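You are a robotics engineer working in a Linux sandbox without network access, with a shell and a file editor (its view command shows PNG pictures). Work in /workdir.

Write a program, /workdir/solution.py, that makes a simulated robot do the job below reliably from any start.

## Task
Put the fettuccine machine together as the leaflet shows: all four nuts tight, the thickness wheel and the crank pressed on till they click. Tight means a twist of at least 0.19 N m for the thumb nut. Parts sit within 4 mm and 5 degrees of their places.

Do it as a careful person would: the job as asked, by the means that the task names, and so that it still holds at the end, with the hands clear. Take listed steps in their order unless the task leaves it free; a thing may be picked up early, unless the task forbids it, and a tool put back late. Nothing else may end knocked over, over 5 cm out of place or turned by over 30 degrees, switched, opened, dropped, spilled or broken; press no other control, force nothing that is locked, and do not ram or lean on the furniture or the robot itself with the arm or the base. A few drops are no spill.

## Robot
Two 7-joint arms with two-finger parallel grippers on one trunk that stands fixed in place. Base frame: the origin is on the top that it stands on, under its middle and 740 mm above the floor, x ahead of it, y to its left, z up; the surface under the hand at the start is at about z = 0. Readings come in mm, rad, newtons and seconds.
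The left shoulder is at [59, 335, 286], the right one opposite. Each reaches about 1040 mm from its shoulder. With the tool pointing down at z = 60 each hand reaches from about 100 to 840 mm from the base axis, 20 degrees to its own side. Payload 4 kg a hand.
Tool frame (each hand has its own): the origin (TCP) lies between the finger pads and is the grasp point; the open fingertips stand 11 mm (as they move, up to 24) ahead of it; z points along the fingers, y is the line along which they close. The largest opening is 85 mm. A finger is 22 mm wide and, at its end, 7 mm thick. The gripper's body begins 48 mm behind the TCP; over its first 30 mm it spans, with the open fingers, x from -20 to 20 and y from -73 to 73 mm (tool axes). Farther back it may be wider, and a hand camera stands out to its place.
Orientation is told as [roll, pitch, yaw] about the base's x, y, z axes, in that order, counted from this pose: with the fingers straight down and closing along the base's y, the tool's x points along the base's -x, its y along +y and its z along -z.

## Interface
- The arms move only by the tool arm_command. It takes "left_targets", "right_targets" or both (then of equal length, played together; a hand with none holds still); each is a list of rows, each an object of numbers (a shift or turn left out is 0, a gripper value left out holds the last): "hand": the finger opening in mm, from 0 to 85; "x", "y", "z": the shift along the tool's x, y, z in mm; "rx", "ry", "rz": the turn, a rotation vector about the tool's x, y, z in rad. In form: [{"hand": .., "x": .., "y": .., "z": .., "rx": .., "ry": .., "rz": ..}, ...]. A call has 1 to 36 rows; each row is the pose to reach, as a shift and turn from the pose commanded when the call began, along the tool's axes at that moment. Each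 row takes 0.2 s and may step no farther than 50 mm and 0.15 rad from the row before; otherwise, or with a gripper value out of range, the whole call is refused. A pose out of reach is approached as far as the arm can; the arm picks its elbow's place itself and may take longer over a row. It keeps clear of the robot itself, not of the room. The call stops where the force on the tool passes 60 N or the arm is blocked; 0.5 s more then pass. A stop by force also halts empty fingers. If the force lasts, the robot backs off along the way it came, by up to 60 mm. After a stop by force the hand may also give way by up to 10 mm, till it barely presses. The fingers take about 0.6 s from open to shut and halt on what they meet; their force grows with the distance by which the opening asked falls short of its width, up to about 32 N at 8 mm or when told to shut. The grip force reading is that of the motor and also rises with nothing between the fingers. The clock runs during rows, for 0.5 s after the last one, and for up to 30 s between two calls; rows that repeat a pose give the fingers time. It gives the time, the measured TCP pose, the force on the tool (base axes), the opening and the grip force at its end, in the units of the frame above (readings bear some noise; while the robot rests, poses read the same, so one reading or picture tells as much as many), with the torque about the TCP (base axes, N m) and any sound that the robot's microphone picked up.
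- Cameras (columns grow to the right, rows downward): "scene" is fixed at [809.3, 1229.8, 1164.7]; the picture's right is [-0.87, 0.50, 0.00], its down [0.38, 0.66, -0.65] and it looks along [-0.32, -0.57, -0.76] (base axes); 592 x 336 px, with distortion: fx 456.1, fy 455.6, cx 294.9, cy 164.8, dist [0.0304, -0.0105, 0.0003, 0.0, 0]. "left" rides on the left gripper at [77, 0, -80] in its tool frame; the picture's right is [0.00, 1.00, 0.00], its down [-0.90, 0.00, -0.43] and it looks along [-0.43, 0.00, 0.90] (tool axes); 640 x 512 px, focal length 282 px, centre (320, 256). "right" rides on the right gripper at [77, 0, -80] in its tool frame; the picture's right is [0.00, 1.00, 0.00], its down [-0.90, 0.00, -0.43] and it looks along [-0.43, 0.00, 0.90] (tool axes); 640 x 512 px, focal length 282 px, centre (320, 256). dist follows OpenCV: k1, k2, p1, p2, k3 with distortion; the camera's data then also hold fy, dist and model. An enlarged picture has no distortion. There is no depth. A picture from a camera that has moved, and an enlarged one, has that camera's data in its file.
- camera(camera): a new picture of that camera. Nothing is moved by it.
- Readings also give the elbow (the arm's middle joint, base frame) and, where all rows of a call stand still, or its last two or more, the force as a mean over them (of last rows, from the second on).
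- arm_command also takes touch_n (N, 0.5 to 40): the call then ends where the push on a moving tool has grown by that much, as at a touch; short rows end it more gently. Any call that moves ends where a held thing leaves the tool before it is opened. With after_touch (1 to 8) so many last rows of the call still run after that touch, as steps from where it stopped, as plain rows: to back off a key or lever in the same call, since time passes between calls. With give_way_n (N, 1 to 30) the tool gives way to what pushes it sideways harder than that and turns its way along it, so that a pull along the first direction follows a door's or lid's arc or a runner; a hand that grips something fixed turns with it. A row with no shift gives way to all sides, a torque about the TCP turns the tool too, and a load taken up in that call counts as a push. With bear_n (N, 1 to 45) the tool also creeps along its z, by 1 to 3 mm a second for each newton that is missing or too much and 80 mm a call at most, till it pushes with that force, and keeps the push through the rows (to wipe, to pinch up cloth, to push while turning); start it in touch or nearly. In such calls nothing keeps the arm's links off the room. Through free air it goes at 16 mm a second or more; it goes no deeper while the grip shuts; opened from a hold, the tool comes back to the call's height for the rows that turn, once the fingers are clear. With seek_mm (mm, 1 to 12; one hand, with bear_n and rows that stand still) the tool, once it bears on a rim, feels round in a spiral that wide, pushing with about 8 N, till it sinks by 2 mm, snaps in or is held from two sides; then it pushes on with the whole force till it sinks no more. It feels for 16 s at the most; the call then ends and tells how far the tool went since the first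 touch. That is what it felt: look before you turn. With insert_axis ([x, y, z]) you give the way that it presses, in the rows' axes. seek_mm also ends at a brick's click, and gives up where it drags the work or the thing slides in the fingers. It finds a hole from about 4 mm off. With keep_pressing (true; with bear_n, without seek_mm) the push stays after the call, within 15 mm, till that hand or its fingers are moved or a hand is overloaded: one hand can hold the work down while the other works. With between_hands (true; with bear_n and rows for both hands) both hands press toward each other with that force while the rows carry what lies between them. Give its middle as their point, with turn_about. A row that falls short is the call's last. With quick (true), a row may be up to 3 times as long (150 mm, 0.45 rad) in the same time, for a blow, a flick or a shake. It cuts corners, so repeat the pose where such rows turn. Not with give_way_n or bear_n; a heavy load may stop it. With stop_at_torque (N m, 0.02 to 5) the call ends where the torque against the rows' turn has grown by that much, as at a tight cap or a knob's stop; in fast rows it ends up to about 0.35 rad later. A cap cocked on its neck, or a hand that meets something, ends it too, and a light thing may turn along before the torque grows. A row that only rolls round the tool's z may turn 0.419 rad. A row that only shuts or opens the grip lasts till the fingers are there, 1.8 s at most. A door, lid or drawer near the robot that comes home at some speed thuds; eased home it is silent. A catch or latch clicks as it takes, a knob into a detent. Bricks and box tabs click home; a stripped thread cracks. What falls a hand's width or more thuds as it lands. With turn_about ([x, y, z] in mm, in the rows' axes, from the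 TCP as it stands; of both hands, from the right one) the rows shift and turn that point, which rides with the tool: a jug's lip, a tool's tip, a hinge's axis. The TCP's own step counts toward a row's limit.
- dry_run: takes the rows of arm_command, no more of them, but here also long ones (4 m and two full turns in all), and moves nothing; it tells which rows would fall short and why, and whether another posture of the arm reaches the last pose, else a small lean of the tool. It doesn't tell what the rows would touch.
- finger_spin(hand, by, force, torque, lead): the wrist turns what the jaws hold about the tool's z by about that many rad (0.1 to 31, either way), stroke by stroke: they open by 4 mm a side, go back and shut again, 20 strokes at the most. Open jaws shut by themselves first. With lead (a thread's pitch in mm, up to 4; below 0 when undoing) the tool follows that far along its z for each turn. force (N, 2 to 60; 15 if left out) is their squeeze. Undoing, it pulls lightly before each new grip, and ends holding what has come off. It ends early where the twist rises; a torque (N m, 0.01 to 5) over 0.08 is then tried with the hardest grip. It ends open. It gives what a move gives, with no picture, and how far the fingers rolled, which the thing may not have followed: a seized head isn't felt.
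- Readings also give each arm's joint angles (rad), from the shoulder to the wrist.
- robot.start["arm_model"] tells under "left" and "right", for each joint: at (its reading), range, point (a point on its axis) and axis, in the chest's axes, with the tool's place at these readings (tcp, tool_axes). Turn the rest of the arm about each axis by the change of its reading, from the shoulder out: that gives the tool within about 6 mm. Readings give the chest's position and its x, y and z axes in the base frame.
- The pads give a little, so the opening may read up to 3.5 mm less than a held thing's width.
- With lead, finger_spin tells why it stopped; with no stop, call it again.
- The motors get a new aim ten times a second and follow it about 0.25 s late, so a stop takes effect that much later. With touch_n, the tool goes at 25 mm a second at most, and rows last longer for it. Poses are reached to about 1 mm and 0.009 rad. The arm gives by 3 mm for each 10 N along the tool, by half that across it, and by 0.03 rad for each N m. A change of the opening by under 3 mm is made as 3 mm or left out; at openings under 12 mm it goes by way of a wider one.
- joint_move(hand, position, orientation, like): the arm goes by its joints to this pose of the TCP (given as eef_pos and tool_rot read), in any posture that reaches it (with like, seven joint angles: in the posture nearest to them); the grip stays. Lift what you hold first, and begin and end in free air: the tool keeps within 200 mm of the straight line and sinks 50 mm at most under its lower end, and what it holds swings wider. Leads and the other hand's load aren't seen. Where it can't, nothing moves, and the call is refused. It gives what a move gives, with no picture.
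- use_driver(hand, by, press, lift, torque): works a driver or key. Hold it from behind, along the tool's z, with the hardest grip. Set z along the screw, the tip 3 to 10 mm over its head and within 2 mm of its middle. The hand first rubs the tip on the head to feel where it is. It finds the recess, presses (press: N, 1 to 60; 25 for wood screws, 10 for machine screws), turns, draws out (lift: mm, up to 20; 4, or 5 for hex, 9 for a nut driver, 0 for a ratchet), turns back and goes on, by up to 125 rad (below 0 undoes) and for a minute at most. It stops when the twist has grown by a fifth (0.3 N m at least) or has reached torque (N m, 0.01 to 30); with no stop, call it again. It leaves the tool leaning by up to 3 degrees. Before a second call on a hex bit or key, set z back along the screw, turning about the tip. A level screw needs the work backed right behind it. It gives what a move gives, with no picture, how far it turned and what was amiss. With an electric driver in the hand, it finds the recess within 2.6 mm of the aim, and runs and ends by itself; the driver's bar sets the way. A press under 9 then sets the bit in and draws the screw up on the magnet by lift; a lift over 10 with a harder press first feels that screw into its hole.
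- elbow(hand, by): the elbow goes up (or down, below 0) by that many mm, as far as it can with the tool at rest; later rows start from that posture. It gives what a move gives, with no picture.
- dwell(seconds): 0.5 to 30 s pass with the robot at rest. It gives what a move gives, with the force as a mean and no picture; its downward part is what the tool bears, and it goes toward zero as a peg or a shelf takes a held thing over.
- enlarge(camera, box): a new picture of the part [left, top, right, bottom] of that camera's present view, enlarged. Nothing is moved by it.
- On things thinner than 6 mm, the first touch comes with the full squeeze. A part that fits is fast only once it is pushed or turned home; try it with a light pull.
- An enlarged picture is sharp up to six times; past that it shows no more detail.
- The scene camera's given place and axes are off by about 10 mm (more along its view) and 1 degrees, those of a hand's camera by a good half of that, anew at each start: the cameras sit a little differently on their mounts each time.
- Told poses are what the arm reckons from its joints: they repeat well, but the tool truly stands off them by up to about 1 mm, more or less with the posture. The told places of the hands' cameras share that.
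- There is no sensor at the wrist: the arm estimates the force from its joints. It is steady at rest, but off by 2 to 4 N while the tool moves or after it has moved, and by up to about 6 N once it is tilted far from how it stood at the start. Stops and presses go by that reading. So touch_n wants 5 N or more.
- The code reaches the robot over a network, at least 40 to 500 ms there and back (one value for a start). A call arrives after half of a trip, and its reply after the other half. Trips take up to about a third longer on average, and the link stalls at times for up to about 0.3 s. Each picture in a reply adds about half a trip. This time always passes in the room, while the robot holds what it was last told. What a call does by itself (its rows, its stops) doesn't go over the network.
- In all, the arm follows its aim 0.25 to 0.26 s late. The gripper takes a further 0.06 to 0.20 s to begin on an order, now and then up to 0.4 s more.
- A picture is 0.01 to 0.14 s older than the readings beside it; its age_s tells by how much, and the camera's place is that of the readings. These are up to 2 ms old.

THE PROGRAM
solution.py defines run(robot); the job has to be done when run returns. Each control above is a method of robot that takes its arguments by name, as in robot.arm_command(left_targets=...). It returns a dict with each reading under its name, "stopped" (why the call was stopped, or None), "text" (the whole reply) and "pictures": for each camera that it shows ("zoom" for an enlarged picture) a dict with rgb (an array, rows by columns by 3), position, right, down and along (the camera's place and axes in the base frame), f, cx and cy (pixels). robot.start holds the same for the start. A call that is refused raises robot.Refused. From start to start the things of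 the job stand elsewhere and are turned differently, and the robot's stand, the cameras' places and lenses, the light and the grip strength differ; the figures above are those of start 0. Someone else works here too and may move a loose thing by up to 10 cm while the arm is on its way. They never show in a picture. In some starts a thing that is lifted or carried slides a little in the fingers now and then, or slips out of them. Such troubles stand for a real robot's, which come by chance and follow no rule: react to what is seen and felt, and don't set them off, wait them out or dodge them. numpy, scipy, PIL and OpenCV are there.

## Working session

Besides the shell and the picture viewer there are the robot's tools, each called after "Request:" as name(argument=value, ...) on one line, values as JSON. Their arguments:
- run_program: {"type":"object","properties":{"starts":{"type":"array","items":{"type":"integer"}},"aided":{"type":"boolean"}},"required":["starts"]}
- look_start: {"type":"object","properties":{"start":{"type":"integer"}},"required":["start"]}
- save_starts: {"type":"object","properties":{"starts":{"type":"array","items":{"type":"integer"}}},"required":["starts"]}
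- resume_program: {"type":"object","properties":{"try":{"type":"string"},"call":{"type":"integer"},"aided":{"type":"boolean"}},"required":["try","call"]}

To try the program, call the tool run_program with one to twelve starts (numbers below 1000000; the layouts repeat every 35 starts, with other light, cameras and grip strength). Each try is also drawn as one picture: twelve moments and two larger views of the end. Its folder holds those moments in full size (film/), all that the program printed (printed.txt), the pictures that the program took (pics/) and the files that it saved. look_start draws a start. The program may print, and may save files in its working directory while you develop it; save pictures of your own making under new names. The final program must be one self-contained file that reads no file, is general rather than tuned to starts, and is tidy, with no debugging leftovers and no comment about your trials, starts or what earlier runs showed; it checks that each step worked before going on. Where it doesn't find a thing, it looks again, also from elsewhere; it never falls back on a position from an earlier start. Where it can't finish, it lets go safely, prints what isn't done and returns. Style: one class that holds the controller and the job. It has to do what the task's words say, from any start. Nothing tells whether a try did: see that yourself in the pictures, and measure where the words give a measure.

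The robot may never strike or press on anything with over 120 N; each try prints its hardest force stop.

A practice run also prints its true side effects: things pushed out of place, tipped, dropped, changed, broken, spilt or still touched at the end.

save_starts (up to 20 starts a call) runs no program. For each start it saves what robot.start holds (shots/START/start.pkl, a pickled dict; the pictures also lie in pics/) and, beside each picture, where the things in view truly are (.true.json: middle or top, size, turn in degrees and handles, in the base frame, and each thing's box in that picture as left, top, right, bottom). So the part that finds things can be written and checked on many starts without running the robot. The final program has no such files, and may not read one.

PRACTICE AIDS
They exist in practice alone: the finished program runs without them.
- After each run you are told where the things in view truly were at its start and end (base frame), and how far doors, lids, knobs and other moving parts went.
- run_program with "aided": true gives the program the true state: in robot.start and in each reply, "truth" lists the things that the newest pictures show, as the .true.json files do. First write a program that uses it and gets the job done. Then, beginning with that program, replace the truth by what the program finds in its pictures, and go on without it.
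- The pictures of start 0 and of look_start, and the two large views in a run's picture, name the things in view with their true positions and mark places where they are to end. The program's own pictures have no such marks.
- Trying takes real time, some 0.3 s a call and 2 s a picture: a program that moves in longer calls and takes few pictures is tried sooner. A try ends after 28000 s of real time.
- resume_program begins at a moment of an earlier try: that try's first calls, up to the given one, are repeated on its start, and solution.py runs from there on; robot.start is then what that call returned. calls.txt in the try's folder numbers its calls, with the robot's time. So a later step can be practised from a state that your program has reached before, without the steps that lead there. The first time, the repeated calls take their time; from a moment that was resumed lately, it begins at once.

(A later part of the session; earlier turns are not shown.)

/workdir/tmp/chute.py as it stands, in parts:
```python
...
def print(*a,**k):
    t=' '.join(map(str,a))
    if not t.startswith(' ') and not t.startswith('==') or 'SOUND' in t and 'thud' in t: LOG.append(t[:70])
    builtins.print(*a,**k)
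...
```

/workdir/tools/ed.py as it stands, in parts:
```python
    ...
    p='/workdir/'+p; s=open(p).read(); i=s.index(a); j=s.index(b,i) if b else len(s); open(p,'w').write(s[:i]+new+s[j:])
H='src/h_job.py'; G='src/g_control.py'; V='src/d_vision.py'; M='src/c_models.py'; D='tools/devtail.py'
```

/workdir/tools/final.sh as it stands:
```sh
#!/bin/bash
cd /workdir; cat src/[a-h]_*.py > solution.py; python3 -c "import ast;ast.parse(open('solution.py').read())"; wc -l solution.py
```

```bash
cd /workdir && python3 - <<'EOF'
p='src/b_z_arm.py'; s=open(p).read(); open(p,'w').write(s.rstrip('\n')+'\n')
print(repr(open('src/c_models.py').read()[:40]))
EOF
tools/final.sh; python3 -c "
import re; s=open('/workdir/solution.py').read(); print(re.findall(r'.{20}\n\n\n\n+.{20}',s), [m for m in re.findall(r'(\n+)# -{40,} (.*)',s) if len(m[0])!=3])"; python3 -c "import solution"; cp solution.py tmp/final_v8.py; cp src/* tmp/src_v8/
```

```text
'\n\n# ------------------------------------'
1424 solution.py
[] [('\n\n', 'fitting models to pictures')]
```

```bash
cd /workdir && grep -n -B4 "fitting models to pictures" solution.py | cut -c1-100; sed -i '1i\\' src/d_vision.py; tools/final.sh; grep -n -B4 "fitting models to pictures" solution.py | cut -c1-100; python3 -c "import solution"; cp solution.py tmp/final_v8.py; cp src/* tmp/src_v8/
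```

```text
405-                [CHUTE_PLATE @ shift(x, 40, -0.7) @ ACROSS for x in (-64.6, 64.6)], 2.8, RED)
406-CRANK = part_of("crank", crank_shape(), [shift(z=13.5) @ turn(X, side * 90 * DEG) for side in (1
407-                [turn(X, -side * 90 * DEG) @ shift(21.4, side * 24, -5.5) @ ACROSS for side in (
408-
409:# ---------------------------------------------------------------- fitting models to pictures
1425 solution.py
406-CRANK = part_of("crank", crank_shape(), [shift(z=13.5) @ turn(X, side * 90 * DEG) for side in (1
407-                [turn(X, -side * 90 * DEG) @ shift(21.4, side * 24, -5.5) @ ACROSS for side in (
408-
409-
410:# ---------------------------------------------------------------- fitting models to pictures
```

Request:
run_program(starts=[255,259,265,266,267,268,269,270,271,272,273,274])

```text
start 255: the program ran to its end; ended at 2236 s after 674 calls; force stops 0; side effects: none; picture: runs/038_start255/film.png
truly, at the start (base frame, mm): pasta machine frame middle [266.0, 337.0, 75.0], turned 113.0 degrees; long grooved roller middle [274.0, 7.0, 24.0], turned 169.0 degrees; short grooved roller middle [366.0, -16.0, 24.0], turned 168.0 degrees; smooth roller middle [319.0, -10.0, 24.0], turned 168.0 degrees; smooth roller middle [226.0, 1.0, 24.0], turned 168.0 degrees; scraper comb middle [186.0, 6.0, 32.0], turned 83.0 degrees; feed chute middle [126.0, 13.0, 51.0], turned 83.0 degrees; flour dish middle [179.0, 712.0, 13.0], turned -172.0 degrees; bearing bar middle [207.0, 545.0, 11.0], turned 90.0 degrees; bearing bar middle [207.0, 600.0, 11.0], turned 90.0 degrees; thumb nut middle [330.0, 545.0, 13.0], turned 90.0 degrees; thumb nut middle [330.0, 600.0, 13.0], turned 90.0 degrees; thumb nut middle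 [382.0, 545.0, 13.0], turned 90.0 degrees; thumb nut middle [382.0, 600.0, 13.0], turned 90.0 degrees; thickness wheel middle [370.0, 765.0, 14.0], turned 90.0 degrees; hand crank middle [348.0, 690.0, 14.0], turned 180.0 degrees
truly, at the end (base frame, mm): pasta machine frame middle [328.0, 339.0, 75.0], turned 95.0 degrees; long grooved roller middle [366.0, 374.0, 102.0], turned 5.0 degrees; short grooved roller middle [341.0, 362.0, 102.0], turned 4.0 degrees; smooth roller middle [311.0, 357.0, 102.0], turned -174.0 degrees; smooth roller middle [286.0, 355.0, 102.0], turned -174.0 degrees; scraper comb middle [388.0, 366.0, 110.0], turned 95.0 degrees; feed chute middle [235.0, 352.0, 141.0], turned 95.0 degrees; flour dish middle [327.0, 359.0, 21.0], turned -85.0 degrees; bearing bar middle [334.0, 273.0, 132.0], turned 95.0 degrees; bearing bar middle [319.0, 447.0, 132.0], turned 95.0 degrees; thumb nut middle [239.0, 439.0, 147.0], turned 133.0 degrees; thumb nut middle [414.0, 280.0, 147.0], turned 149.0 degrees; thumb nut middle [255.0, 266.0, 147.0], turned 147.0 degrees; thumb nut middle [398.0, 454.0, 147.0], turned 147.0 degrees; thickness wheel middle [337.0, 238.0, 135.0], turned -175.0 degrees; hand crank middle [355.0, 504.0, 67.0], turned -171.0 degrees
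The machine is put together.

start 259: the program ran to its end; ended at 910 s after 489 calls; force stops 0; side effects: none; picture: runs/038_start259/film.png
truly, at the start (base frame, mm): pasta machine frame middle [297.0, 340.0, 75.0], turned 126.0 degrees; long grooved roller middle [284.0, 22.0, 24.0], turned 174.0 degrees; short grooved roller middle [378.0, 8.0, 24.0], turned 173.0 degrees; smooth roller middle [331.0, 9.0, 24.0], turned 173.0 degrees; smooth roller middle [237.0, 11.0, 24.0], turned 173.0 degrees; scraper comb middle [197.0, 12.0, 32.0], turned 88.0 degrees; feed chute middle [136.0, 14.0, 51.0], turned 88.0 degrees; flour dish middle [190.0, 722.0, 13.0], turned 90.0 degrees; bearing bar middle [207.0, 545.0, 11.0], turned 90.0 degrees; bearing bar middle [207.0, 600.0, 11.0], turned 90.0 degrees; thumb nut middle [330.0, 545.0, 13.0], turned 90.0 degrees; thumb nut middle [330.0, 600.0, 13.0], turned 90.0 degrees; thumb nut middle [382.0, 545.0, 13.0], turned 90.0 degrees; thumb nut middle [382.0, 600.0, 13.0], turned 90.0 degrees; thickness wheel middle [279.0, 839.0, 10.0], turned 86.0 degrees; hand crank middle [348.0, 690.0, 14.0], turned 180.0 degrees
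truly, at the end (base frame, mm): pasta machine frame middle [332.0, 344.0, 75.0], turned 93.0 degrees; long grooved roller middle [371.0, 378.0, 102.0], turned -176.0 degrees; short grooved roller middle [346.0, 365.0, 102.0], turned 3.0 degrees; smooth roller middle [290.0, 362.0, 102.0], turned -176.0 degrees; smooth roller middle [316.0, 364.0, 102.0], turned -176.0 degrees; scraper comb middle [197.0, 12.0, 32.0], turned 89.0 degrees; feed chute middle [136.0, 14.0, 51.0], turned 89.0 degrees; flour dish middle [332.0, 365.0, 21.0], turned -87.0 degrees; bearing bar middle [207.0, 545.0, 11.0], turned 90.0 degrees; bearing bar middle [207.0, 600.0, 11.0], turned 90.0 degrees; thumb nut middle [330.0, 545.0, 13.0], turned 90.0 degrees; thumb nut middle [330.0, 600.0, 13.0], turned 90.0 degrees; thumb nut middle [382.0, 545.0, 13.0], turned 90.0 degrees; thumb nut middle [382.0, 600.0, 13.0], turned 90.0 degrees; thickness wheel middle [279.0, 839.0, 10.0], turned 86.0 degrees; hand crank middle [348.0, 690.0, 14.0], turned 180.0 degrees
comb: the fingers did not close on it as meant
comb: the fingers did not close on it as meant
comb: the fingers did not close on it as meant
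comb: it is no longer where it was
comb: the fingers did not close on it as meant
comb: the fingers did not close on it as meant
comb: the fingers did not close on it as meant
comb: the fingers did not close on it as meant
comb: the fingers did not close on it as meant
comb: the fingers did not close on it as meant
Stopped: the comb is not to be seen where it can be taken.
Not fitted: comb, bearing bar, bearing bar, thumb nut, thumb nut, thumb nut, thumb nut, thickness wheel, feed chute, crank

start 265: the program ran to its end; ended at 3201 s after 738 calls; force stops 0; side effects: none; picture: runs/038_start265/film.png
truly, at the start (base frame, mm): pasta machine frame middle [365.0, 297.0, 75.0], turned 72.0 degrees; long grooved roller middle [327.0, -40.0, 24.0], turned 164.0 degrees; short grooved roller middle [416.0, -71.0, 24.0], turned 163.0 degrees; smooth roller middle [370.0, -62.0, 24.0], turned 163.0 degrees; smooth roller middle [278.0, -42.0, 24.0], turned 163.0 degrees; scraper comb middle [239.0, -34.0, 32.0], turned 78.0 degrees; feed chute middle [180.0, -21.0, 51.0], turned 78.0 degrees; flour dish middle [240.0, 671.0, 13.0], turned 89.0 degrees; bearing bar middle [255.0, 494.0, 11.0], turned 89.0 degrees; bearing bar middle [256.0, 549.0, 11.0], turned 89.0 degrees; thumb nut middle [378.0, 492.0, 13.0], turned 89.0 degrees; thumb nut middle [379.0, 547.0, 13.0], turned 89.0 degrees; thumb nut middle [430.0, 492.0, 13.0], turned 89.0 degrees; thumb nut middle [431.0, 547.0, 13.0], turned 89.0 degrees; thickness wheel middle [388.0, 718.0, 14.0], turned 53.0 degrees; hand crank middle [398.0, 637.0, 14.0], turned 179.0 degrees
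truly, at the end (base frame, mm): pasta machine frame middle [349.0, 292.0, 75.0], turned 85.0 degrees; long grooved roller middle [393.0, 321.0, 102.0], turned 176.0 degrees; short grooved roller middle [366.0, 312.0, 102.0], turned 175.0 degrees; smooth roller middle [311.0, 317.0, 102.0], turned -5.0 degrees; smooth roller middle [337.0, 316.0, 102.0], turned 175.0 degrees; scraper comb middle [413.0, 307.0, 110.0], turned 85.0 degrees; feed chute middle [252.0, 314.0, 18.0], turned 95.0 degrees; flour dish middle [351.0, 312.0, 21.0], turned 85.0 degrees; bearing bar middle [343.0, 227.0, 132.0], turned 84.0 degrees; bearing bar middle [359.0, 399.0, 132.0], turned 85.0 degrees; thumb nut middle [264.0, 234.0, 147.0], turned 125.0 degrees; thumb nut middle [280.0, 407.0, 147.0], turned 101.0 degrees; thumb nut middle [423.0, 219.0, 147.0], turned 141.0 degrees; thumb nut middle [439.0, 392.0, 147.0], turned 139.0 degrees; thickness wheel middle [340.0, 192.0, 135.0], turned 137.0 degrees; hand crank middle [398.0, 637.0, 14.0], turned 179.0 degrees
feed chute: it does not sit in its place
feed chute: the fingers do not get at it
feed chute: the fingers do not get at it
feed chute: the fingers do not get at it
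feed chute: the fingers do not get at it
feed chute: the fingers do not get at it
Stopped: the feed chute is not to be seen where it can be taken.
Not fitted: feed chute, crank

start 266: the program ran to its end; ended at 867 s after 369 calls; force stops 0; side effects: none; picture: runs/038_start266/film.png
truly, at the start (base frame, mm): pasta machine frame middle [318.0, 288.0, 75.0], turned 17.0 degrees; long grooved roller middle [322.0, -32.0, 24.0], turned 173.0 degrees; short grooved roller middle [415.0, -54.0, 24.0], turned 172.0 degrees; smooth roller middle [368.0, -49.0, 24.0], turned 172.0 degrees; smooth roller middle [274.0, -39.0, 24.0], turned 172.0 degrees; scraper comb middle [235.0, -35.0, 32.0], turned 84.0 degrees; feed chute middle [182.0, 40.0, 51.0], turned 84.0 degrees; flour dish middle [240.0, 672.0, 13.0], turned 90.0 degrees; bearing bar middle [257.0, 495.0, 11.0], turned 90.0 degrees; bearing bar middle [257.0, 550.0, 11.0], turned 90.0 degrees; thumb nut middle [380.0, 495.0, 13.0], turned 90.0 degrees; thumb nut middle [380.0, 550.0, 13.0], turned 90.0 degrees; thumb nut middle [432.0, 495.0, 13.0], turned 90.0 degrees; thumb nut middle [432.0, 550.0, 13.0], turned 90.0 degrees; thickness wheel middle [385.0, 721.0, 14.0], turned -106.0 degrees; hand crank middle [398.0, 640.0, 14.0], turned 180.0 degrees
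truly, at the end (base frame, mm): pasta machine frame middle [351.0, 327.0, 75.0], turned 83.0 degrees; long grooved roller middle [322.0, -32.0, 24.0], turned 175.0 degrees; short grooved roller middle [415.0, -54.0, 24.0], turned 175.0 degrees; smooth roller middle [313.0, 353.0, 102.0], turned 173.0 degrees; smooth roller middle [338.0, 347.0, 120.0], turned -102.0 degrees; scraper comb middle [235.0, -35.0, 32.0], turned 84.0 degrees; feed chute middle [182.0, 40.0, 51.0], turned 84.0 degrees; flour dish middle [352.0, 347.0, 21.0], turned 83.0 degrees; bearing bar middle [252.0, 507.0, 11.0], turned 91.0 degrees; bearing bar middle [251.0, 562.0, 11.0], turned 91.0 degrees; thumb nut middle [375.0, 509.0, 13.0], turned 91.0 degrees; thumb nut middle [374.0, 564.0, 13.0], turned 91.0 degrees; thumb nut middle [426.0, 510.0, 13.0], turned 91.0 degrees; thumb nut middle [426.0, 565.0, 13.0], turned 91.0 degrees; thickness wheel middle [377.0, 735.0, 14.0], turned -106.0 degrees; hand crank middle [391.0, 653.0, 14.0], turned -179.0 degrees
smooth roller: it does not sit in its place
smooth roller: it is no longer where it was
smooth roller: it is no longer where it was
smooth roller: it is no longer where it was
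smooth roller: it is no longer where it was
smooth roller: it is no longer where it was
smooth roller: it is no longer where it was
smooth roller: it is no longer where it was
smooth roller: the fingers did not close on it as meant
smooth roller: it is no longer where it was
smooth roller: it is no longer where it was
smooth roller: it is no longer where it was
Stopped: the smooth roller could not be fitted.
Not fitted: smooth roller, short grooved roller, long grooved roller, comb, bearing bar, bearing bar, thumb nut, thumb nut, thumb nut, thumb nut, thickness wheel, feed chute, crank

start 267: the program ran to its end; ended at 2253 s after 683 calls; force stops 0; side effects: none; picture: runs/038_start267/film.png
truly, at the start (base frame, mm): pasta machine frame middle [257.0, 283.0, 75.0], turned -9.0 degrees; long grooved roller middle [288.0, -37.0, 24.0], turned 169.0 degrees; short grooved roller middle [380.0, -59.0, 24.0], turned 168.0 degrees; smooth roller middle [334.0, -54.0, 24.0], turned 168.0 degrees; smooth roller middle [240.0, -42.0, 24.0], turned 168.0 degrees; scraper comb middle [201.0, -38.0, 32.0], turned 83.0 degrees; feed chute middle [140.0, -31.0, 51.0], turned 83.0 degrees; flour dish middle [190.0, 672.0, 13.0], turned 90.0 degrees; bearing bar middle [207.0, 495.0, 11.0], turned 90.0 degrees; bearing bar middle [207.0, 550.0, 11.0], turned 90.0 degrees; thumb nut middle [330.0, 495.0, 13.0], turned 90.0 degrees; thumb nut middle [330.0, 550.0, 13.0], turned 90.0 degrees; thumb nut middle [382.0, 495.0, 13.0], turned 90.0 degrees; thumb nut middle [382.0, 550.0, 13.0], turned 90.0 degrees; thickness wheel middle [325.0, 733.0, 14.0], turned 58.0 degrees; hand crank middle [348.0, 640.0, 14.0], turned 180.0 degrees
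truly, at the end (base frame, mm): pasta machine frame middle [345.0, 291.0, 75.0], turned 87.0 degrees; long grooved roller middle [388.0, 321.0, 102.0], turned -3.0 degrees; short grooved roller middle [361.0, 311.0, 102.0], turned -4.0 degrees; smooth roller middle [332.0, 313.0, 102.0], turned 177.0 degrees; smooth roller middle [305.0, 314.0, 102.0], turned 178.0 degrees; scraper comb middle [408.0, 310.0, 110.0], turned 87.0 degrees; feed chute middle [255.0, 316.0, 141.0], turned 87.0 degrees; flour dish middle [347.0, 312.0, 21.0], turned 88.0 degrees; bearing bar middle [351.0, 398.0, 132.0], turned 87.0 degrees; bearing bar middle [341.0, 224.0, 132.0], turned 87.0 degrees; thumb nut middle [422.0, 221.0, 147.0], turned -146.0 degrees; thumb nut middle [270.0, 402.0, 147.0], turned 139.0 degrees; thumb nut middle [262.0, 229.0, 147.0], turned 138.0 degrees; thumb nut middle [430.0, 395.0, 147.0], turned 138.0 degrees; thickness wheel middle [340.0, 190.0, 135.0], turned 147.0 degrees; hand crank middle [394.0, 452.0, 67.0], turned 180.0 degrees
feed chute: it does not go in
The machine is put together.

start 268: the program ran to its end; ended at 2113 s after 665 calls; force stops 0; side effects: none; picture: runs/038_start268/film.png
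truly, at the start (base frame, mm): pasta machine frame middle [424.0, 329.0, 75.0], turned 81.0 degrees; long grooved roller middle [370.0, 0.0, 24.0], turned 162.0 degrees; short grooved roller middle [459.0, -33.0, 24.0], turned 161.0 degrees; smooth roller middle [413.0, -22.0, 24.0], turned 161.0 degrees; smooth roller middle [322.0, 0.0, 24.0], turned 161.0 degrees; scraper comb middle [283.0, 9.0, 32.0], turned 76.0 degrees; feed chute middle [224.0, 23.0, 51.0], turned 76.0 degrees; flour dish middle [290.0, 722.0, 13.0], turned 90.0 degrees; bearing bar middle [307.0, 545.0, 11.0], turned 90.0 degrees; bearing bar middle [307.0, 600.0, 11.0], turned 90.0 degrees; thumb nut middle [430.0, 545.0, 13.0], turned 90.0 degrees; thumb nut middle [430.0, 600.0, 13.0], turned 90.0 degrees; thumb nut middle [482.0, 545.0, 13.0], turned 90.0 degrees; thumb nut middle [482.0, 600.0, 13.0], turned 90.0 degrees; thickness wheel middle [470.0, 765.0, 14.0], turned 90.0 degrees; hand crank middle [448.0, 690.0, 14.0], turned 180.0 degrees
truly, at the end (base frame, mm): pasta machine frame middle [348.0, 340.0, 75.0], turned 85.0 degrees; long grooved roller middle [391.0, 368.0, 102.0], turned -5.0 degrees; short grooved roller middle [364.0, 359.0, 102.0], turned -6.0 degrees; smooth roller middle [308.0, 363.0, 102.0], turned 176.0 degrees; smooth roller middle [335.0, 363.0, 102.0], turned 175.0 degrees; scraper comb middle [411.0, 355.0, 110.0], turned 85.0 degrees; feed chute middle [259.0, 368.0, 141.0], turned 85.0 degrees; flour dish middle [350.0, 360.0, 21.0], turned 85.0 degrees; bearing bar middle [342.0, 274.0, 132.0], turned -95.0 degrees; bearing bar middle [358.0, 447.0, 132.0], turned 85.0 degrees; thumb nut middle [263.0, 280.0, 147.0], turned 154.0 degrees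; thumb nut middle [277.0, 454.0, 147.0], turned 142.0 degrees; thumb nut middle [422.0, 267.0, 147.0], turned 141.0 degrees; thumb nut middle [437.0, 441.0, 147.0], turned 139.0 degrees; thickness wheel middle [339.0, 239.0, 135.0], turned 175.0 degrees; hand crank middle [402.0, 498.0, 67.0], turned -18.0 degrees
thumb nut: it is no longer where it was
The machine is put together.

start 269: the program ran to its end; ended at 2161 s after 712 calls; force stops 0; side effects: none; picture: runs/038_start269/film.png
truly, at the start (base frame, mm): pasta machine frame middle [332.0, 331.0, 75.0], turned 169.0 degrees; long grooved roller middle [273.0, 38.0, 24.0], turned 169.0 degrees; short grooved roller middle [365.0, 15.0, 24.0], turned 168.0 degrees; smooth roller middle [319.0, 21.0, 24.0], turned 168.0 degrees; smooth roller middle [225.0, 32.0, 24.0], turned 168.0 degrees; scraper comb middle [186.0, 37.0, 32.0], turned 83.0 degrees; feed chute middle [125.0, 44.0, 51.0], turned 83.0 degrees; flour dish middle [190.0, 722.0, 13.0], turned 90.0 degrees; bearing bar middle [207.0, 545.0, 11.0], turned 90.0 degrees; bearing bar middle [207.0, 600.0, 11.0], turned 90.0 degrees; thumb nut middle [330.0, 545.0, 13.0], turned 90.0 degrees; thumb nut middle [330.0, 600.0, 13.0], turned 90.0 degrees; thumb nut middle [382.0, 545.0, 13.0], turned 90.0 degrees; thumb nut middle [382.0, 600.0, 13.0], turned 90.0 degrees; thickness wheel middle [391.0, 837.0, 10.0], turned 88.0 degrees; hand crank middle [348.0, 690.0, 14.0], turned 180.0 degrees
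truly, at the end (base frame, mm): pasta machine frame middle [327.0, 353.0, 75.0], turned 96.0 degrees; long grooved roller middle [364.0, 389.0, 102.0], turned 6.0 degrees; short grooved roller middle [340.0, 376.0, 102.0], turned 5.0 degrees; smooth roller middle [284.0, 370.0, 102.0], turned -173.0 degrees; smooth roller middle [310.0, 371.0, 102.0], turned -173.0 degrees; scraper comb middle [386.0, 381.0, 110.0], turned -84.0 degrees; feed chute middle [234.0, 363.0, 141.0], turned 96.0 degrees; flour dish middle [324.0, 375.0, 21.0], turned 96.0 degrees; bearing bar middle [316.0, 460.0, 132.0], turned 96.0 degrees; bearing bar middle [333.0, 287.0, 132.0], turned 96.0 degrees; thumb nut middle [254.0, 279.0, 147.0], turned 114.0 degrees; thumb nut middle [413.0, 296.0, 147.0], turned 150.0 degrees; thumb nut middle [235.0, 452.0, 147.0], turned 105.0 degrees; thumb nut middle [395.0, 469.0, 147.0], turned 148.0 degrees; thickness wheel middle [338.0, 253.0, 135.0], turned -177.0 degrees; hand crank middle [350.0, 519.0, 67.0], turned -173.0 degrees
flour dish: it is no longer where it was
feed chute: it slipped out of the fingers
The machine is put together.

start 270: the program ran to its end; ended at 2194 s after 680 calls; force stops 0; side effects: none; picture: runs/038_start270/film.png
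truly, at the start (base frame, mm): pasta machine frame middle [387.0, 328.0, 75.0], turned -26.0 degrees; long grooved roller middle [368.0, 15.0, 24.0], turned 173.0 degrees; short grooved roller middle [461.0, -1.0, 24.0], turned 172.0 degrees; smooth roller middle [414.0, 1.0, 24.0], turned 172.0 degrees; smooth roller middle [320.0, 6.0, 24.0], turned 172.0 degrees; scraper comb middle [280.0, 8.0, 32.0], turned 87.0 degrees; feed chute middle [220.0, 11.0, 51.0], turned 87.0 degrees; flour dish middle [290.0, 722.0, 13.0], turned 90.0 degrees; bearing bar middle [307.0, 545.0, 11.0], turned 90.0 degrees; bearing bar middle [307.0, 600.0, 11.0], turned 90.0 degrees; thumb nut middle [430.0, 545.0, 13.0], turned 90.0 degrees; thumb nut middle [430.0, 600.0, 13.0], turned 90.0 degrees; thumb nut middle [482.0, 545.0, 13.0], turned 90.0 degrees; thumb nut middle [482.0, 600.0, 13.0], turned 90.0 degrees; thickness wheel middle [443.0, 790.0, 14.0], turned -5.0 degrees; hand crank middle [448.0, 690.0, 14.0], turned 180.0 degrees
truly, at the end (base frame, mm): pasta machine frame middle [342.0, 308.0, 75.0], turned 89.0 degrees; long grooved roller middle [383.0, 339.0, 102.0], turned -1.0 degrees; short grooved roller middle [358.0, 329.0, 102.0], turned -2.0 degrees; smooth roller middle [301.0, 331.0, 102.0], turned -179.0 degrees; smooth roller middle [328.0, 330.0, 102.0], turned 179.0 degrees; scraper comb middle [404.0, 328.0, 110.0], turned 89.0 degrees; feed chute middle [251.0, 331.0, 141.0], turned 89.0 degrees; flour dish middle [342.0, 329.0, 21.0], turned 89.0 degrees; bearing bar middle [343.0, 416.0, 132.0], turned 89.0 degrees; bearing bar middle [341.0, 242.0, 132.0], turned 89.0 degrees; thumb nut middle [423.0, 415.0, 147.0], turned 142.0 degrees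; thumb nut middle [421.0, 241.0, 147.0], turned 143.0 degrees; thumb nut middle [263.0, 417.0, 147.0], turned 142.0 degrees; thumb nut middle [261.0, 243.0, 147.0], turned 141.0 degrees; thickness wheel middle [341.0, 207.0, 135.0], turned 84.0 degrees; hand crank middle [385.0, 470.0, 67.0], turned -180.0 degrees
The machine is put together.

start 271: the program ran to its end; ended at 2425 s after 772 calls; force stops 0; side effects: none; picture: runs/038_start271/film.png
truly, at the start (base frame, mm): pasta machine frame middle [289.0, 232.0, 75.0], turned 14.0 degrees; long grooved roller middle [286.0, -59.0, 24.0], turned 176.0 degrees; short grooved roller middle [380.0, -70.0, 24.0], turned 175.0 degrees; smooth roller middle [333.0, -70.0, 24.0], turned 175.0 degrees; smooth roller middle [239.0, -70.0, 24.0], turned 175.0 degrees; scraper comb middle [199.0, -70.0, 32.0], turned 90.0 degrees; feed chute middle [138.0, -70.0, 51.0], turned 90.0 degrees; flour dish middle [190.0, 622.0, 13.0], turned 90.0 degrees; bearing bar middle [207.0, 445.0, 11.0], turned 90.0 degrees; bearing bar middle [207.0, 500.0, 11.0], turned 90.0 degrees; thumb nut middle [330.0, 445.0, 13.0], turned 90.0 degrees; thumb nut middle [330.0, 500.0, 13.0], turned 90.0 degrees; thumb nut middle [382.0, 445.0, 13.0], turned 90.0 degrees; thumb nut middle [382.0, 500.0, 13.0], turned 90.0 degrees; thickness wheel middle [333.0, 672.0, 14.0], turned -125.0 degrees; hand crank middle [348.0, 590.0, 14.0], turned 180.0 degrees
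truly, at the end (base frame, mm): pasta machine frame middle [343.0, 247.0, 75.0], turned 89.0 degrees; long grooved roller middle [384.0, 277.0, 102.0], turned -1.0 degrees; short grooved roller middle [358.0, 266.0, 102.0], turned -2.0 degrees; smooth roller middle [302.0, 268.0, 102.0], turned -180.0 degrees; smooth roller middle [328.0, 268.0, 102.0], turned 180.0 degrees; scraper comb middle [406.0, 267.0, 110.0], turned 89.0 degrees; feed chute middle [252.0, 269.0, 141.0], turned 89.0 degrees; flour dish middle [342.0, 266.0, 21.0], turned 89.0 degrees; bearing bar middle [341.0, 180.0, 132.0], turned 89.0 degrees; bearing bar middle [345.0, 354.0, 132.0], turned 89.0 degrees; thumb nut middle [265.0, 356.0, 147.0], turned 123.0 degrees; thumb nut middle [262.0, 182.0, 147.0], turned 137.0 degrees; thumb nut middle [422.0, 179.0, 147.0], turned 2.0 degrees; thumb nut middle [425.0, 353.0, 147.0], turned 137.0 degrees; thickness wheel middle [341.0, 146.0, 135.0], turned -37.0 degrees; hand crank middle [388.0, 408.0, 67.0], turned -2.0 degrees
bearing bar: it is no longer where it was
bearing bar: it slipped out of the fingers
The machine is put together.

start 272: the program ran to its end; ended at 3149 s after 842 calls; force stops 0; side effects: none; picture: runs/038_start272/film.png
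truly, at the start (base frame, mm): pasta machine frame middle [292.0, 293.0, 75.0], turned -46.0 degrees; long grooved roller middle [343.0, -47.0, 24.0], turned 165.0 degrees; short grooved roller middle [433.0, -75.0, 24.0], turned 164.0 degrees; smooth roller middle [387.0, -67.0, 24.0], turned 164.0 degrees; smooth roller middle [294.0, -49.0, 24.0], turned 164.0 degrees; scraper comb middle [255.0, -42.0, 32.0], turned 79.0 degrees; feed chute middle [195.0, -31.0, 51.0], turned 79.0 degrees; flour dish middle [240.0, 672.0, 13.0], turned 90.0 degrees; bearing bar middle [257.0, 495.0, 11.0], turned 90.0 degrees; bearing bar middle [257.0, 550.0, 11.0], turned 90.0 degrees; thumb nut middle [380.0, 495.0, 13.0], turned 90.0 degrees; thumb nut middle [380.0, 550.0, 13.0], turned 90.0 degrees; thumb nut middle [432.0, 495.0, 13.0], turned 90.0 degrees; thumb nut middle [432.0, 550.0, 13.0], turned 90.0 degrees; thickness wheel middle [344.0, 726.0, 14.0], turned -163.0 degrees; hand crank middle [398.0, 640.0, 14.0], turned 180.0 degrees
truly, at the end (base frame, mm): pasta machine frame middle [342.0, 291.0, 75.0], turned 90.0 degrees; long grooved roller middle [383.0, 323.0, 102.0], turned -179.0 degrees; short grooved roller middle [357.0, 311.0, 102.0], turned 0.0 degrees; smooth roller middle [302.0, 312.0, 102.0], turned -168.0 degrees; smooth roller middle [327.0, 312.0, 102.0], turned -179.0 degrees; scraper comb middle [404.0, 312.0, 110.0], turned 90.0 degrees; feed chute middle [267.0, 314.0, 161.0], turned 77.0 degrees; flour dish middle [342.0, 311.0, 21.0], turned 90.0 degrees; bearing bar middle [341.0, 398.0, 132.0], turned 90.0 degrees; bearing bar middle [342.0, 224.0, 132.0], turned 90.0 degrees; thumb nut middle [422.0, 399.0, 147.0], turned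 135.0 degrees; thumb nut middle [422.0, 225.0, 147.0], turned 138.0 degrees; thumb nut middle [262.0, 399.0, 147.0], turned 136.0 degrees; thumb nut middle [262.0, 225.0, 147.0], turned 137.0 degrees; thickness wheel middle [342.0, 190.0, 135.0], turned -73.0 degrees; hand crank middle [398.0, 640.0, 14.0], turned 180.0 degrees
feed chute: it does not sit in its place
feed chute: it is no longer where it was
feed chute: it is no longer where it was
feed chute: the fingers did not close on it as meant
feed chute: the fingers did not close on it as meant
feed chute: it is no longer where it was
feed chute: it is no longer where it was
feed chute: it is no longer where it was
feed chute: it is no longer where it was
Stopped: the feed chute is not to be seen where it can be taken.
Not fitted: feed chute, crank

start 273: the program ran to its end; ended at 2107 s after 665 calls; force stops 0; side effects: none; picture: runs/038_start273/film.png
truly, at the start (base frame, mm): pasta machine frame middle [316.0, 338.0, 75.0], turned -40.0 degrees; long grooved roller middle [375.0, 19.0, 24.0], turned 176.0 degrees; short grooved roller middle [469.0, 8.0, 24.0], turned 175.0 degrees; smooth roller middle [422.0, 8.0, 24.0], turned 175.0 degrees; smooth roller middle [328.0, 7.0, 24.0], turned 175.0 degrees; scraper comb middle [288.0, 7.0, 32.0], turned 90.0 degrees; feed chute middle [228.0, 6.0, 51.0], turned 90.0 degrees; flour dish middle [290.0, 722.0, 13.0], turned 90.0 degrees; bearing bar middle [307.0, 545.0, 11.0], turned 90.0 degrees; bearing bar middle [307.0, 600.0, 11.0], turned 90.0 degrees; thumb nut middle [430.0, 545.0, 13.0], turned 90.0 degrees; thumb nut middle [430.0, 600.0, 13.0], turned 90.0 degrees; thumb nut middle [482.0, 545.0, 13.0],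 turned 90.0 degrees; thumb nut middle [482.0, 600.0, 13.0], turned 90.0 degrees; thickness wheel middle [404.0, 838.0, 10.0], turned -102.0 degrees; hand crank middle [448.0, 690.0, 14.0], turned 180.0 degrees
truly, at the end (base frame, mm): pasta machine frame middle [344.0, 308.0, 75.0], turned 89.0 degrees; long grooved roller middle [386.0, 339.0, 102.0], turned -1.0 degrees; short grooved roller middle [360.0, 329.0, 102.0], turned -2.0 degrees; smooth roller middle [304.0, 330.0, 102.0], turned -179.0 degrees; smooth roller middle [330.0, 329.0, 102.0], turned -180.0 degrees; scraper comb middle [407.0, 329.0, 110.0], turned 89.0 degrees; feed chute middle [253.0, 329.0, 141.0], turned 89.0 degrees; flour dish middle [344.0, 329.0, 21.0], turned 89.0 degrees; bearing bar middle [346.0, 416.0, 132.0], turned 89.0 degrees; bearing bar middle [343.0, 242.0, 132.0], turned 89.0 degrees; thumb nut middle [426.0, 415.0, 147.0], turned 144.0 degrees; thumb nut middle [424.0, 241.0, 147.0], turned 145.0 degrees; thumb nut middle [266.0, 417.0, 147.0], turned 146.0 degrees; thumb nut middle [264.0, 243.0, 147.0], turned 144.0 degrees; thickness wheel middle [343.0, 207.0, 135.0], turned -15.0 degrees; hand crank middle [388.0, 469.0, 67.0], turned -4.0 degrees
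The machine is put together.

start 274: the program ran to its end; ended at 2391 s after 671 calls; force stops 0; side effects: none; picture: runs/038_start274/film.png
truly, at the start (base frame, mm): pasta machine frame middle [362.0, 345.0, 75.0], turned -32.0 degrees; long grooved roller middle [365.0, 34.0, 24.0], turned 174.0 degrees; short grooved roller middle [458.0, 20.0, 24.0], turned 173.0 degrees; smooth roller middle [411.0, 21.0, 24.0], turned 173.0 degrees; smooth roller middle [317.0, 24.0, 24.0], turned 173.0 degrees; scraper comb middle [277.0, 25.0, 32.0], turned 89.0 degrees; feed chute middle [217.0, 26.0, 51.0], turned 89.0 degrees; flour dish middle [290.0, 722.0, 13.0], turned 90.0 degrees; bearing bar middle [307.0, 545.0, 11.0], turned 90.0 degrees; bearing bar middle [307.0, 600.0, 11.0], turned 90.0 degrees; thumb nut middle [430.0, 545.0, 13.0], turned 90.0 degrees; thumb nut middle [430.0, 600.0, 13.0], turned 90.0 degrees; thumb nut middle [482.0, 545.0, 13.0], turned 90.0 degrees; thumb nut middle [482.0, 600.0, 13.0], turned 90.0 degrees; thickness wheel middle [321.0, 840.0, 10.0], turned 133.0 degrees; hand crank middle [448.0, 690.0, 14.0], turned 180.0 degrees
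truly, at the end (base frame, mm): pasta machine frame middle [348.0, 316.0, 75.0], turned 85.0 degrees; long grooved roller middle [391.0, 345.0, 102.0], turned -5.0 degrees; short grooved roller middle [365.0, 336.0, 102.0], turned -6.0 degrees; smooth roller middle [335.0, 339.0, 102.0], turned 177.0 degrees; smooth roller middle [309.0, 340.0, 102.0], turned 176.0 degrees; scraper comb middle [411.0, 333.0, 110.0], turned 85.0 degrees; feed chute middle [258.0, 344.0, 141.0], turned 85.0 degrees; flour dish middle [351.0, 337.0, 21.0], turned 85.0 degrees; bearing bar middle [355.0, 424.0, 132.0], turned -95.0 degrees; bearing bar middle [342.0, 250.0, 132.0], turned 85.0 degrees; thumb nut middle [436.0, 418.0, 147.0], turned 137.0 degrees; thumb nut middle [422.0, 244.0, 147.0], turned 140.0 degrees; thumb nut middle [277.0, 431.0, 147.0], turned 139.0 degrees; thumb nut middle [263.0, 257.0, 147.0], turned 138.0 degrees; thickness wheel middle [340.0, 216.0, 135.0], turned -141.0 degrees; hand crank middle [401.0, 475.0, 67.0], turned 179.0 degrees
The machine is put together.
```

```bash
cd /workdir; for s in 265 272 259 266; do echo == $s; ls runs/038_start$s/pics | grep -c png; done; ls runs/038_start272/pics | tail -5; head -3 runs/038_start272/calls.txt; grep -n -E "enlarge" runs/038_start272/calls.txt | sed -n '84,96p' | cut -c1-100;  grep -n -E "enlarge" runs/038_start265/calls.txt | sed -n '84,96p' | cut -c1-100; cat tools/montage.py
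```

```text
== 265
129
== 272
144
== 259
84
== 266
74
900_zoom.png
905_zoom.json
905_zoom.png
908_zoom.json
908_zoom.png
1 3.0 s joint_move
2 10.7 s joint_move
3 11.7 s dwell
547:547 1951.7 s enlarge
553:553 1970.3 s enlarge
561:561 1990.5 s enlarge
564:564 1996.2 s enlarge
573:573 2010.1 s enlarge
593:593 2039.5 s enlarge
599:599 2049.9 s enlarge
604:604 2056.0 s enlarge
610:610 2067.6 s enlarge
613:613 2075.5 s enlarge
624:624 2092.7 s enlarge
628:628 2096.4 s enlarge
633:633 2131.0 s enlarge
531:531 2048.8 s enlarge
540:540 2064.1 s enlarge
560:560 2098.0 s enlarge
566:566 2120.7 s enlarge
571:571 2127.7 s enlarge
577:577 2140.6 s enlarge
580:580 2149.6 s enlarge
590:590 2168.3 s enlarge
594:594 2173.0 s enlarge
597:597 2206.6 s enlarge
600:600 2239.7 s enlarge
604:604 2274.3 s enlarge
609:609 2307.0 s enlarge
import sys, cv2, numpy as np
def montage(files,out,cols=3,w=None,labels=None):
    ims=[cv2.imread(f) if isinstance(f,str) else f for f in files]
    if w: ims=[cv2.resize(i,(w,int(i.shape[0]*w/i.shape[1])),interpolation=cv2.INTER_AREA if w<i.shape[1] else cv2.INTER_CUBIC) for i in ims]
    H=max(i.shape[0] for i in ims); W=max(i.shape[1] for i in ims)
    rows=(len(ims)+cols-1)//cols
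    M=np.zeros((rows*H,cols*W,3),np.uint8)
    for k,i in enumerate(ims):
        M[k//cols*H:k//cols*H+i.shape[0],k%cols*W:k%cols*W+i.shape[1]]=i
        t=labels[k] if labels else (files[k][-32:] if isinstance(files[k],str) else str(k))
        cv2.putText(M,t,(k%cols*W+3,k//cols*H+14),0,0.45,(0,255,0),1)
    cv2.imwrite(out,M)
if __name__=='__main__':
    montage(sys.argv[4:],sys.argv[1],int(sys.argv[2]),int(sys.argv[3]) or None)
```

```bash
cd /workdir && p(){ for n in "${@:2}"; do printf "runs/038_start$1/pics/%03d_zoom.png " $n; done; }; ls runs/038_start272/pics | grep zoom.png | sed -n '84,96p' | tr '\n' ' '; ls runs/038_start265/pics | grep zoom.png | sed -n '84,96p' | tr '\n' ' '; sed -n '599,628p' runs/038_start272/calls.txt | tr '\n' ';'; echo; sed -n '566,597p' runs/038_start265/calls.txt | tr '\n' ';'; cat runs/038_start272/pics/905_zoom.json | head -c 600
python3 tools/montage.py tmp/m1.png 4 400 $(ls runs/038_start272/pics/*zoom.png | sed -n '90,97p') $(ls runs/038_start265/pics/*zoom.png | sed -n '87,94p')
```

```text
605_zoom.png 611_zoom.png 620_zoom.png 623_zoom.png 632_zoom.png 652_zoom.png 658_zoom.png 663_zoom.png 669_zoom.png 672_zoom.png 683_zoom.png 688_zoom.png 693_zoom.png 589_zoom.png 598_zoom.png 619_zoom.png 625_zoom.png 630_zoom.png 636_zoom.png 639_zoom.png 649_zoom.png 653_zoom.png 656_zoom.png 660_zoom.png 664_zoom.png 669_zoom.png 599 2049.9 s enlarge;600 2051.1 s arm_command;601 2053.6 s arm_command;602 2054.7 s arm_command;603 2055.9 s dwell;604 2056.0 s enlarge;605 2060.5 s arm_command;606 2061.5 s arm_command;607 2063.8 s arm_command;608 2066.5 s joint_move;609 2067.5 s dwell;610 2067.6 s enlarge;611 2074.4 s arm_command;612 2075.5 s dwell;613 2075.5 s enlarge;614 2079.4 s arm_command;615 2080.8 s arm_command;616 2083.3 s arm_command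;617 2084.0 s arm_command;618 2085.6 s arm_command;619 2087.0 s arm_command;620 2088.3 s arm_command;621 2089.3 s arm_command;622 2091.6 s joint_move;623 2092.7 s dwell;624 2092.7 s enlarge;625 2094.2 s arm_command;626 2095.3 s joint_move;627 2096.4 s dwell;628 2096.4 s enlarge;
566 2120.7 s enlarge;567 2122.2 s arm_command;568 2124.9 s arm_command;569 2126.2 s arm_command;570 2127.5 s dwell;571 2127.7 s enlarge;572 2132.6 s arm_command;573 2133.9 s arm_command;574 2136.3 s arm_command;575 2139.1 s joint_move;576 2140.3 s dwell;577 2140.6 s enlarge;578 2148.1 s arm_command;579 2149.3 s dwell;580 2149.6 s enlarge;581 2154.4 s arm_command;582 2156.0 s arm_command;583 2158.4 s arm_command;584 2160.3 s arm_command;585 2161.9 s arm_command;586 2163.2 s arm_command;587 2164.4 s arm_command;588 2166.8 s joint_move;589 2168.1 s dwell;590 2168.3 s enlarge;591 2170.3 s arm_command;592 2171.6 s joint_move;593 2172.8 s dwell;594 2173.0 s enlarge;595 2205.1 s joint_move;596 2206.3 s dwell;597 2206.6 s enlarge;{"position": [359.9, 350.7, 430.8], "right": [0.9387, -0.3445, 0.0], "down": [-0.3137, -0.8547, 0.4136], "along": [-0.1425, -0.3883, -0.9104], "f": 422.3, "cx": 321.4, "cy": 377.2, "age_s": 0.026}
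```

View /workdir/tmp/m1.png

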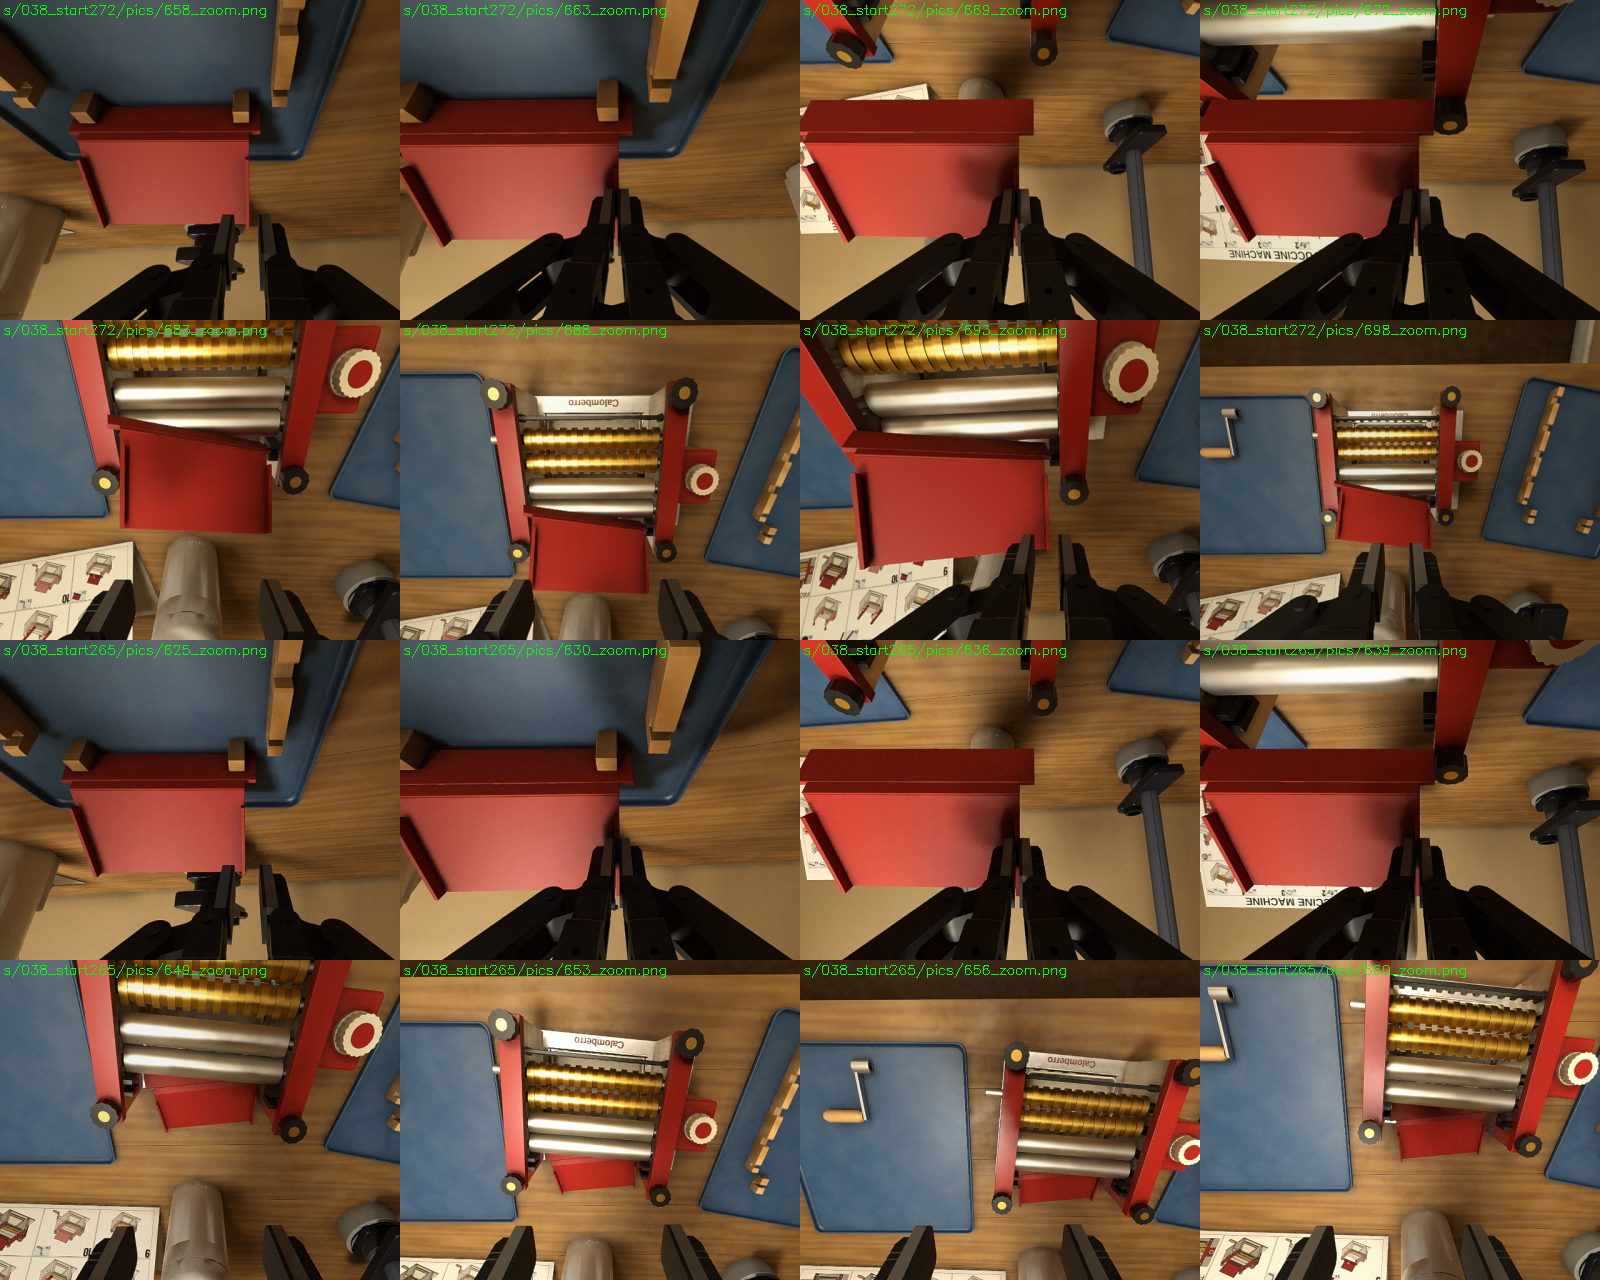

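```bash
cd /workdir; python3 tools/montage.py tmp/m2.png 4 400 $(ls runs/038_start266/pics/*zoom.png | sed -n '22,33p') $(ls runs/038_start259/pics/*zoom.png | sed -n '39,46p'); grep -n enlarge runs/038_start266/calls.txt | sed -n '24,31p' | tr '\n' ' '; echo; sed -n '138,165p' runs/038_start266/calls.txt | tr '\n' ';' | sed 's/arm_command/A/g'; echo; grep -c . runs/038_start259/calls.txt; sed -n '205,245p' runs/038_start259/calls.txt | tr '\n' ';' | sed 's/arm_command/A/g'
```

```text
131:131 295.9 s enlarge 136:136 305.4 s enlarge 139:139 312.1 s enlarge 149:149 328.2 s enlarge 153:153 332.5 s enlarge 158:158 354.8 s enlarge 163:163 363.9 s enlarge 167:167 371.2 s enlarge 
138 312.1 s dwell;139 312.1 s enlarge;140 314.3 s A;141 315.6 s A;142 316.7 s A;143 317.9 s A;144 319.2 s A;145 320.4 s A;146 321.6 s A;147 327.1 s joint_move;148 328.2 s dwell;149 328.2 s enlarge;150 329.9 s A;151 331.4 s joint_move;152 332.4 s dwell;153 332.5 s enlarge;154 347.1 s A;155 352.7 s joint_move;156 353.7 s A;157 354.8 s dwell;158 354.8 s enlarge;159 356.1 s A;160 356.8 s joint_move;161 362.6 s joint_move;162 363.8 s dwell;163 363.9 s enlarge;164 368.7 s A;165 370.1 s joint_move;
489
205 441.8 s A;206 443.1 s A;207 444.3 s A;208 445.5 s A;209 450.7 s joint_move;210 451.8 s dwell;211 451.8 s enlarge;212 454.1 s A;213 457.6 s joint_move;214 458.3 s A;215 459.4 s dwell;216 459.4 s enlarge;217 462.6 s A;218 464.1 s joint_move;219 465.1 s A;220 466.1 s dwell;221 466.1 s enlarge;222 471.7 s A;223 472.6 s A;224 481.9 s joint_move;225 483.9 s A;226 484.9 s dwell;227 485.0 s enlarge;228 486.1 s A;229 488.7 s A;230 489.8 s A;231 490.8 s A;232 493.5 s A;233 494.3 s joint_move;234 495.7 s A;235 504.9 s joint_move;236 505.8 s A;237 506.9 s dwell;238 506.9 s enlarge;239 510.2 s A;240 511.8 s joint_move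;241 512.5 s A;242 513.6 s dwell;243 513.6 s enlarge;244 517.2 s A;245 518.6 s joint_move;
```

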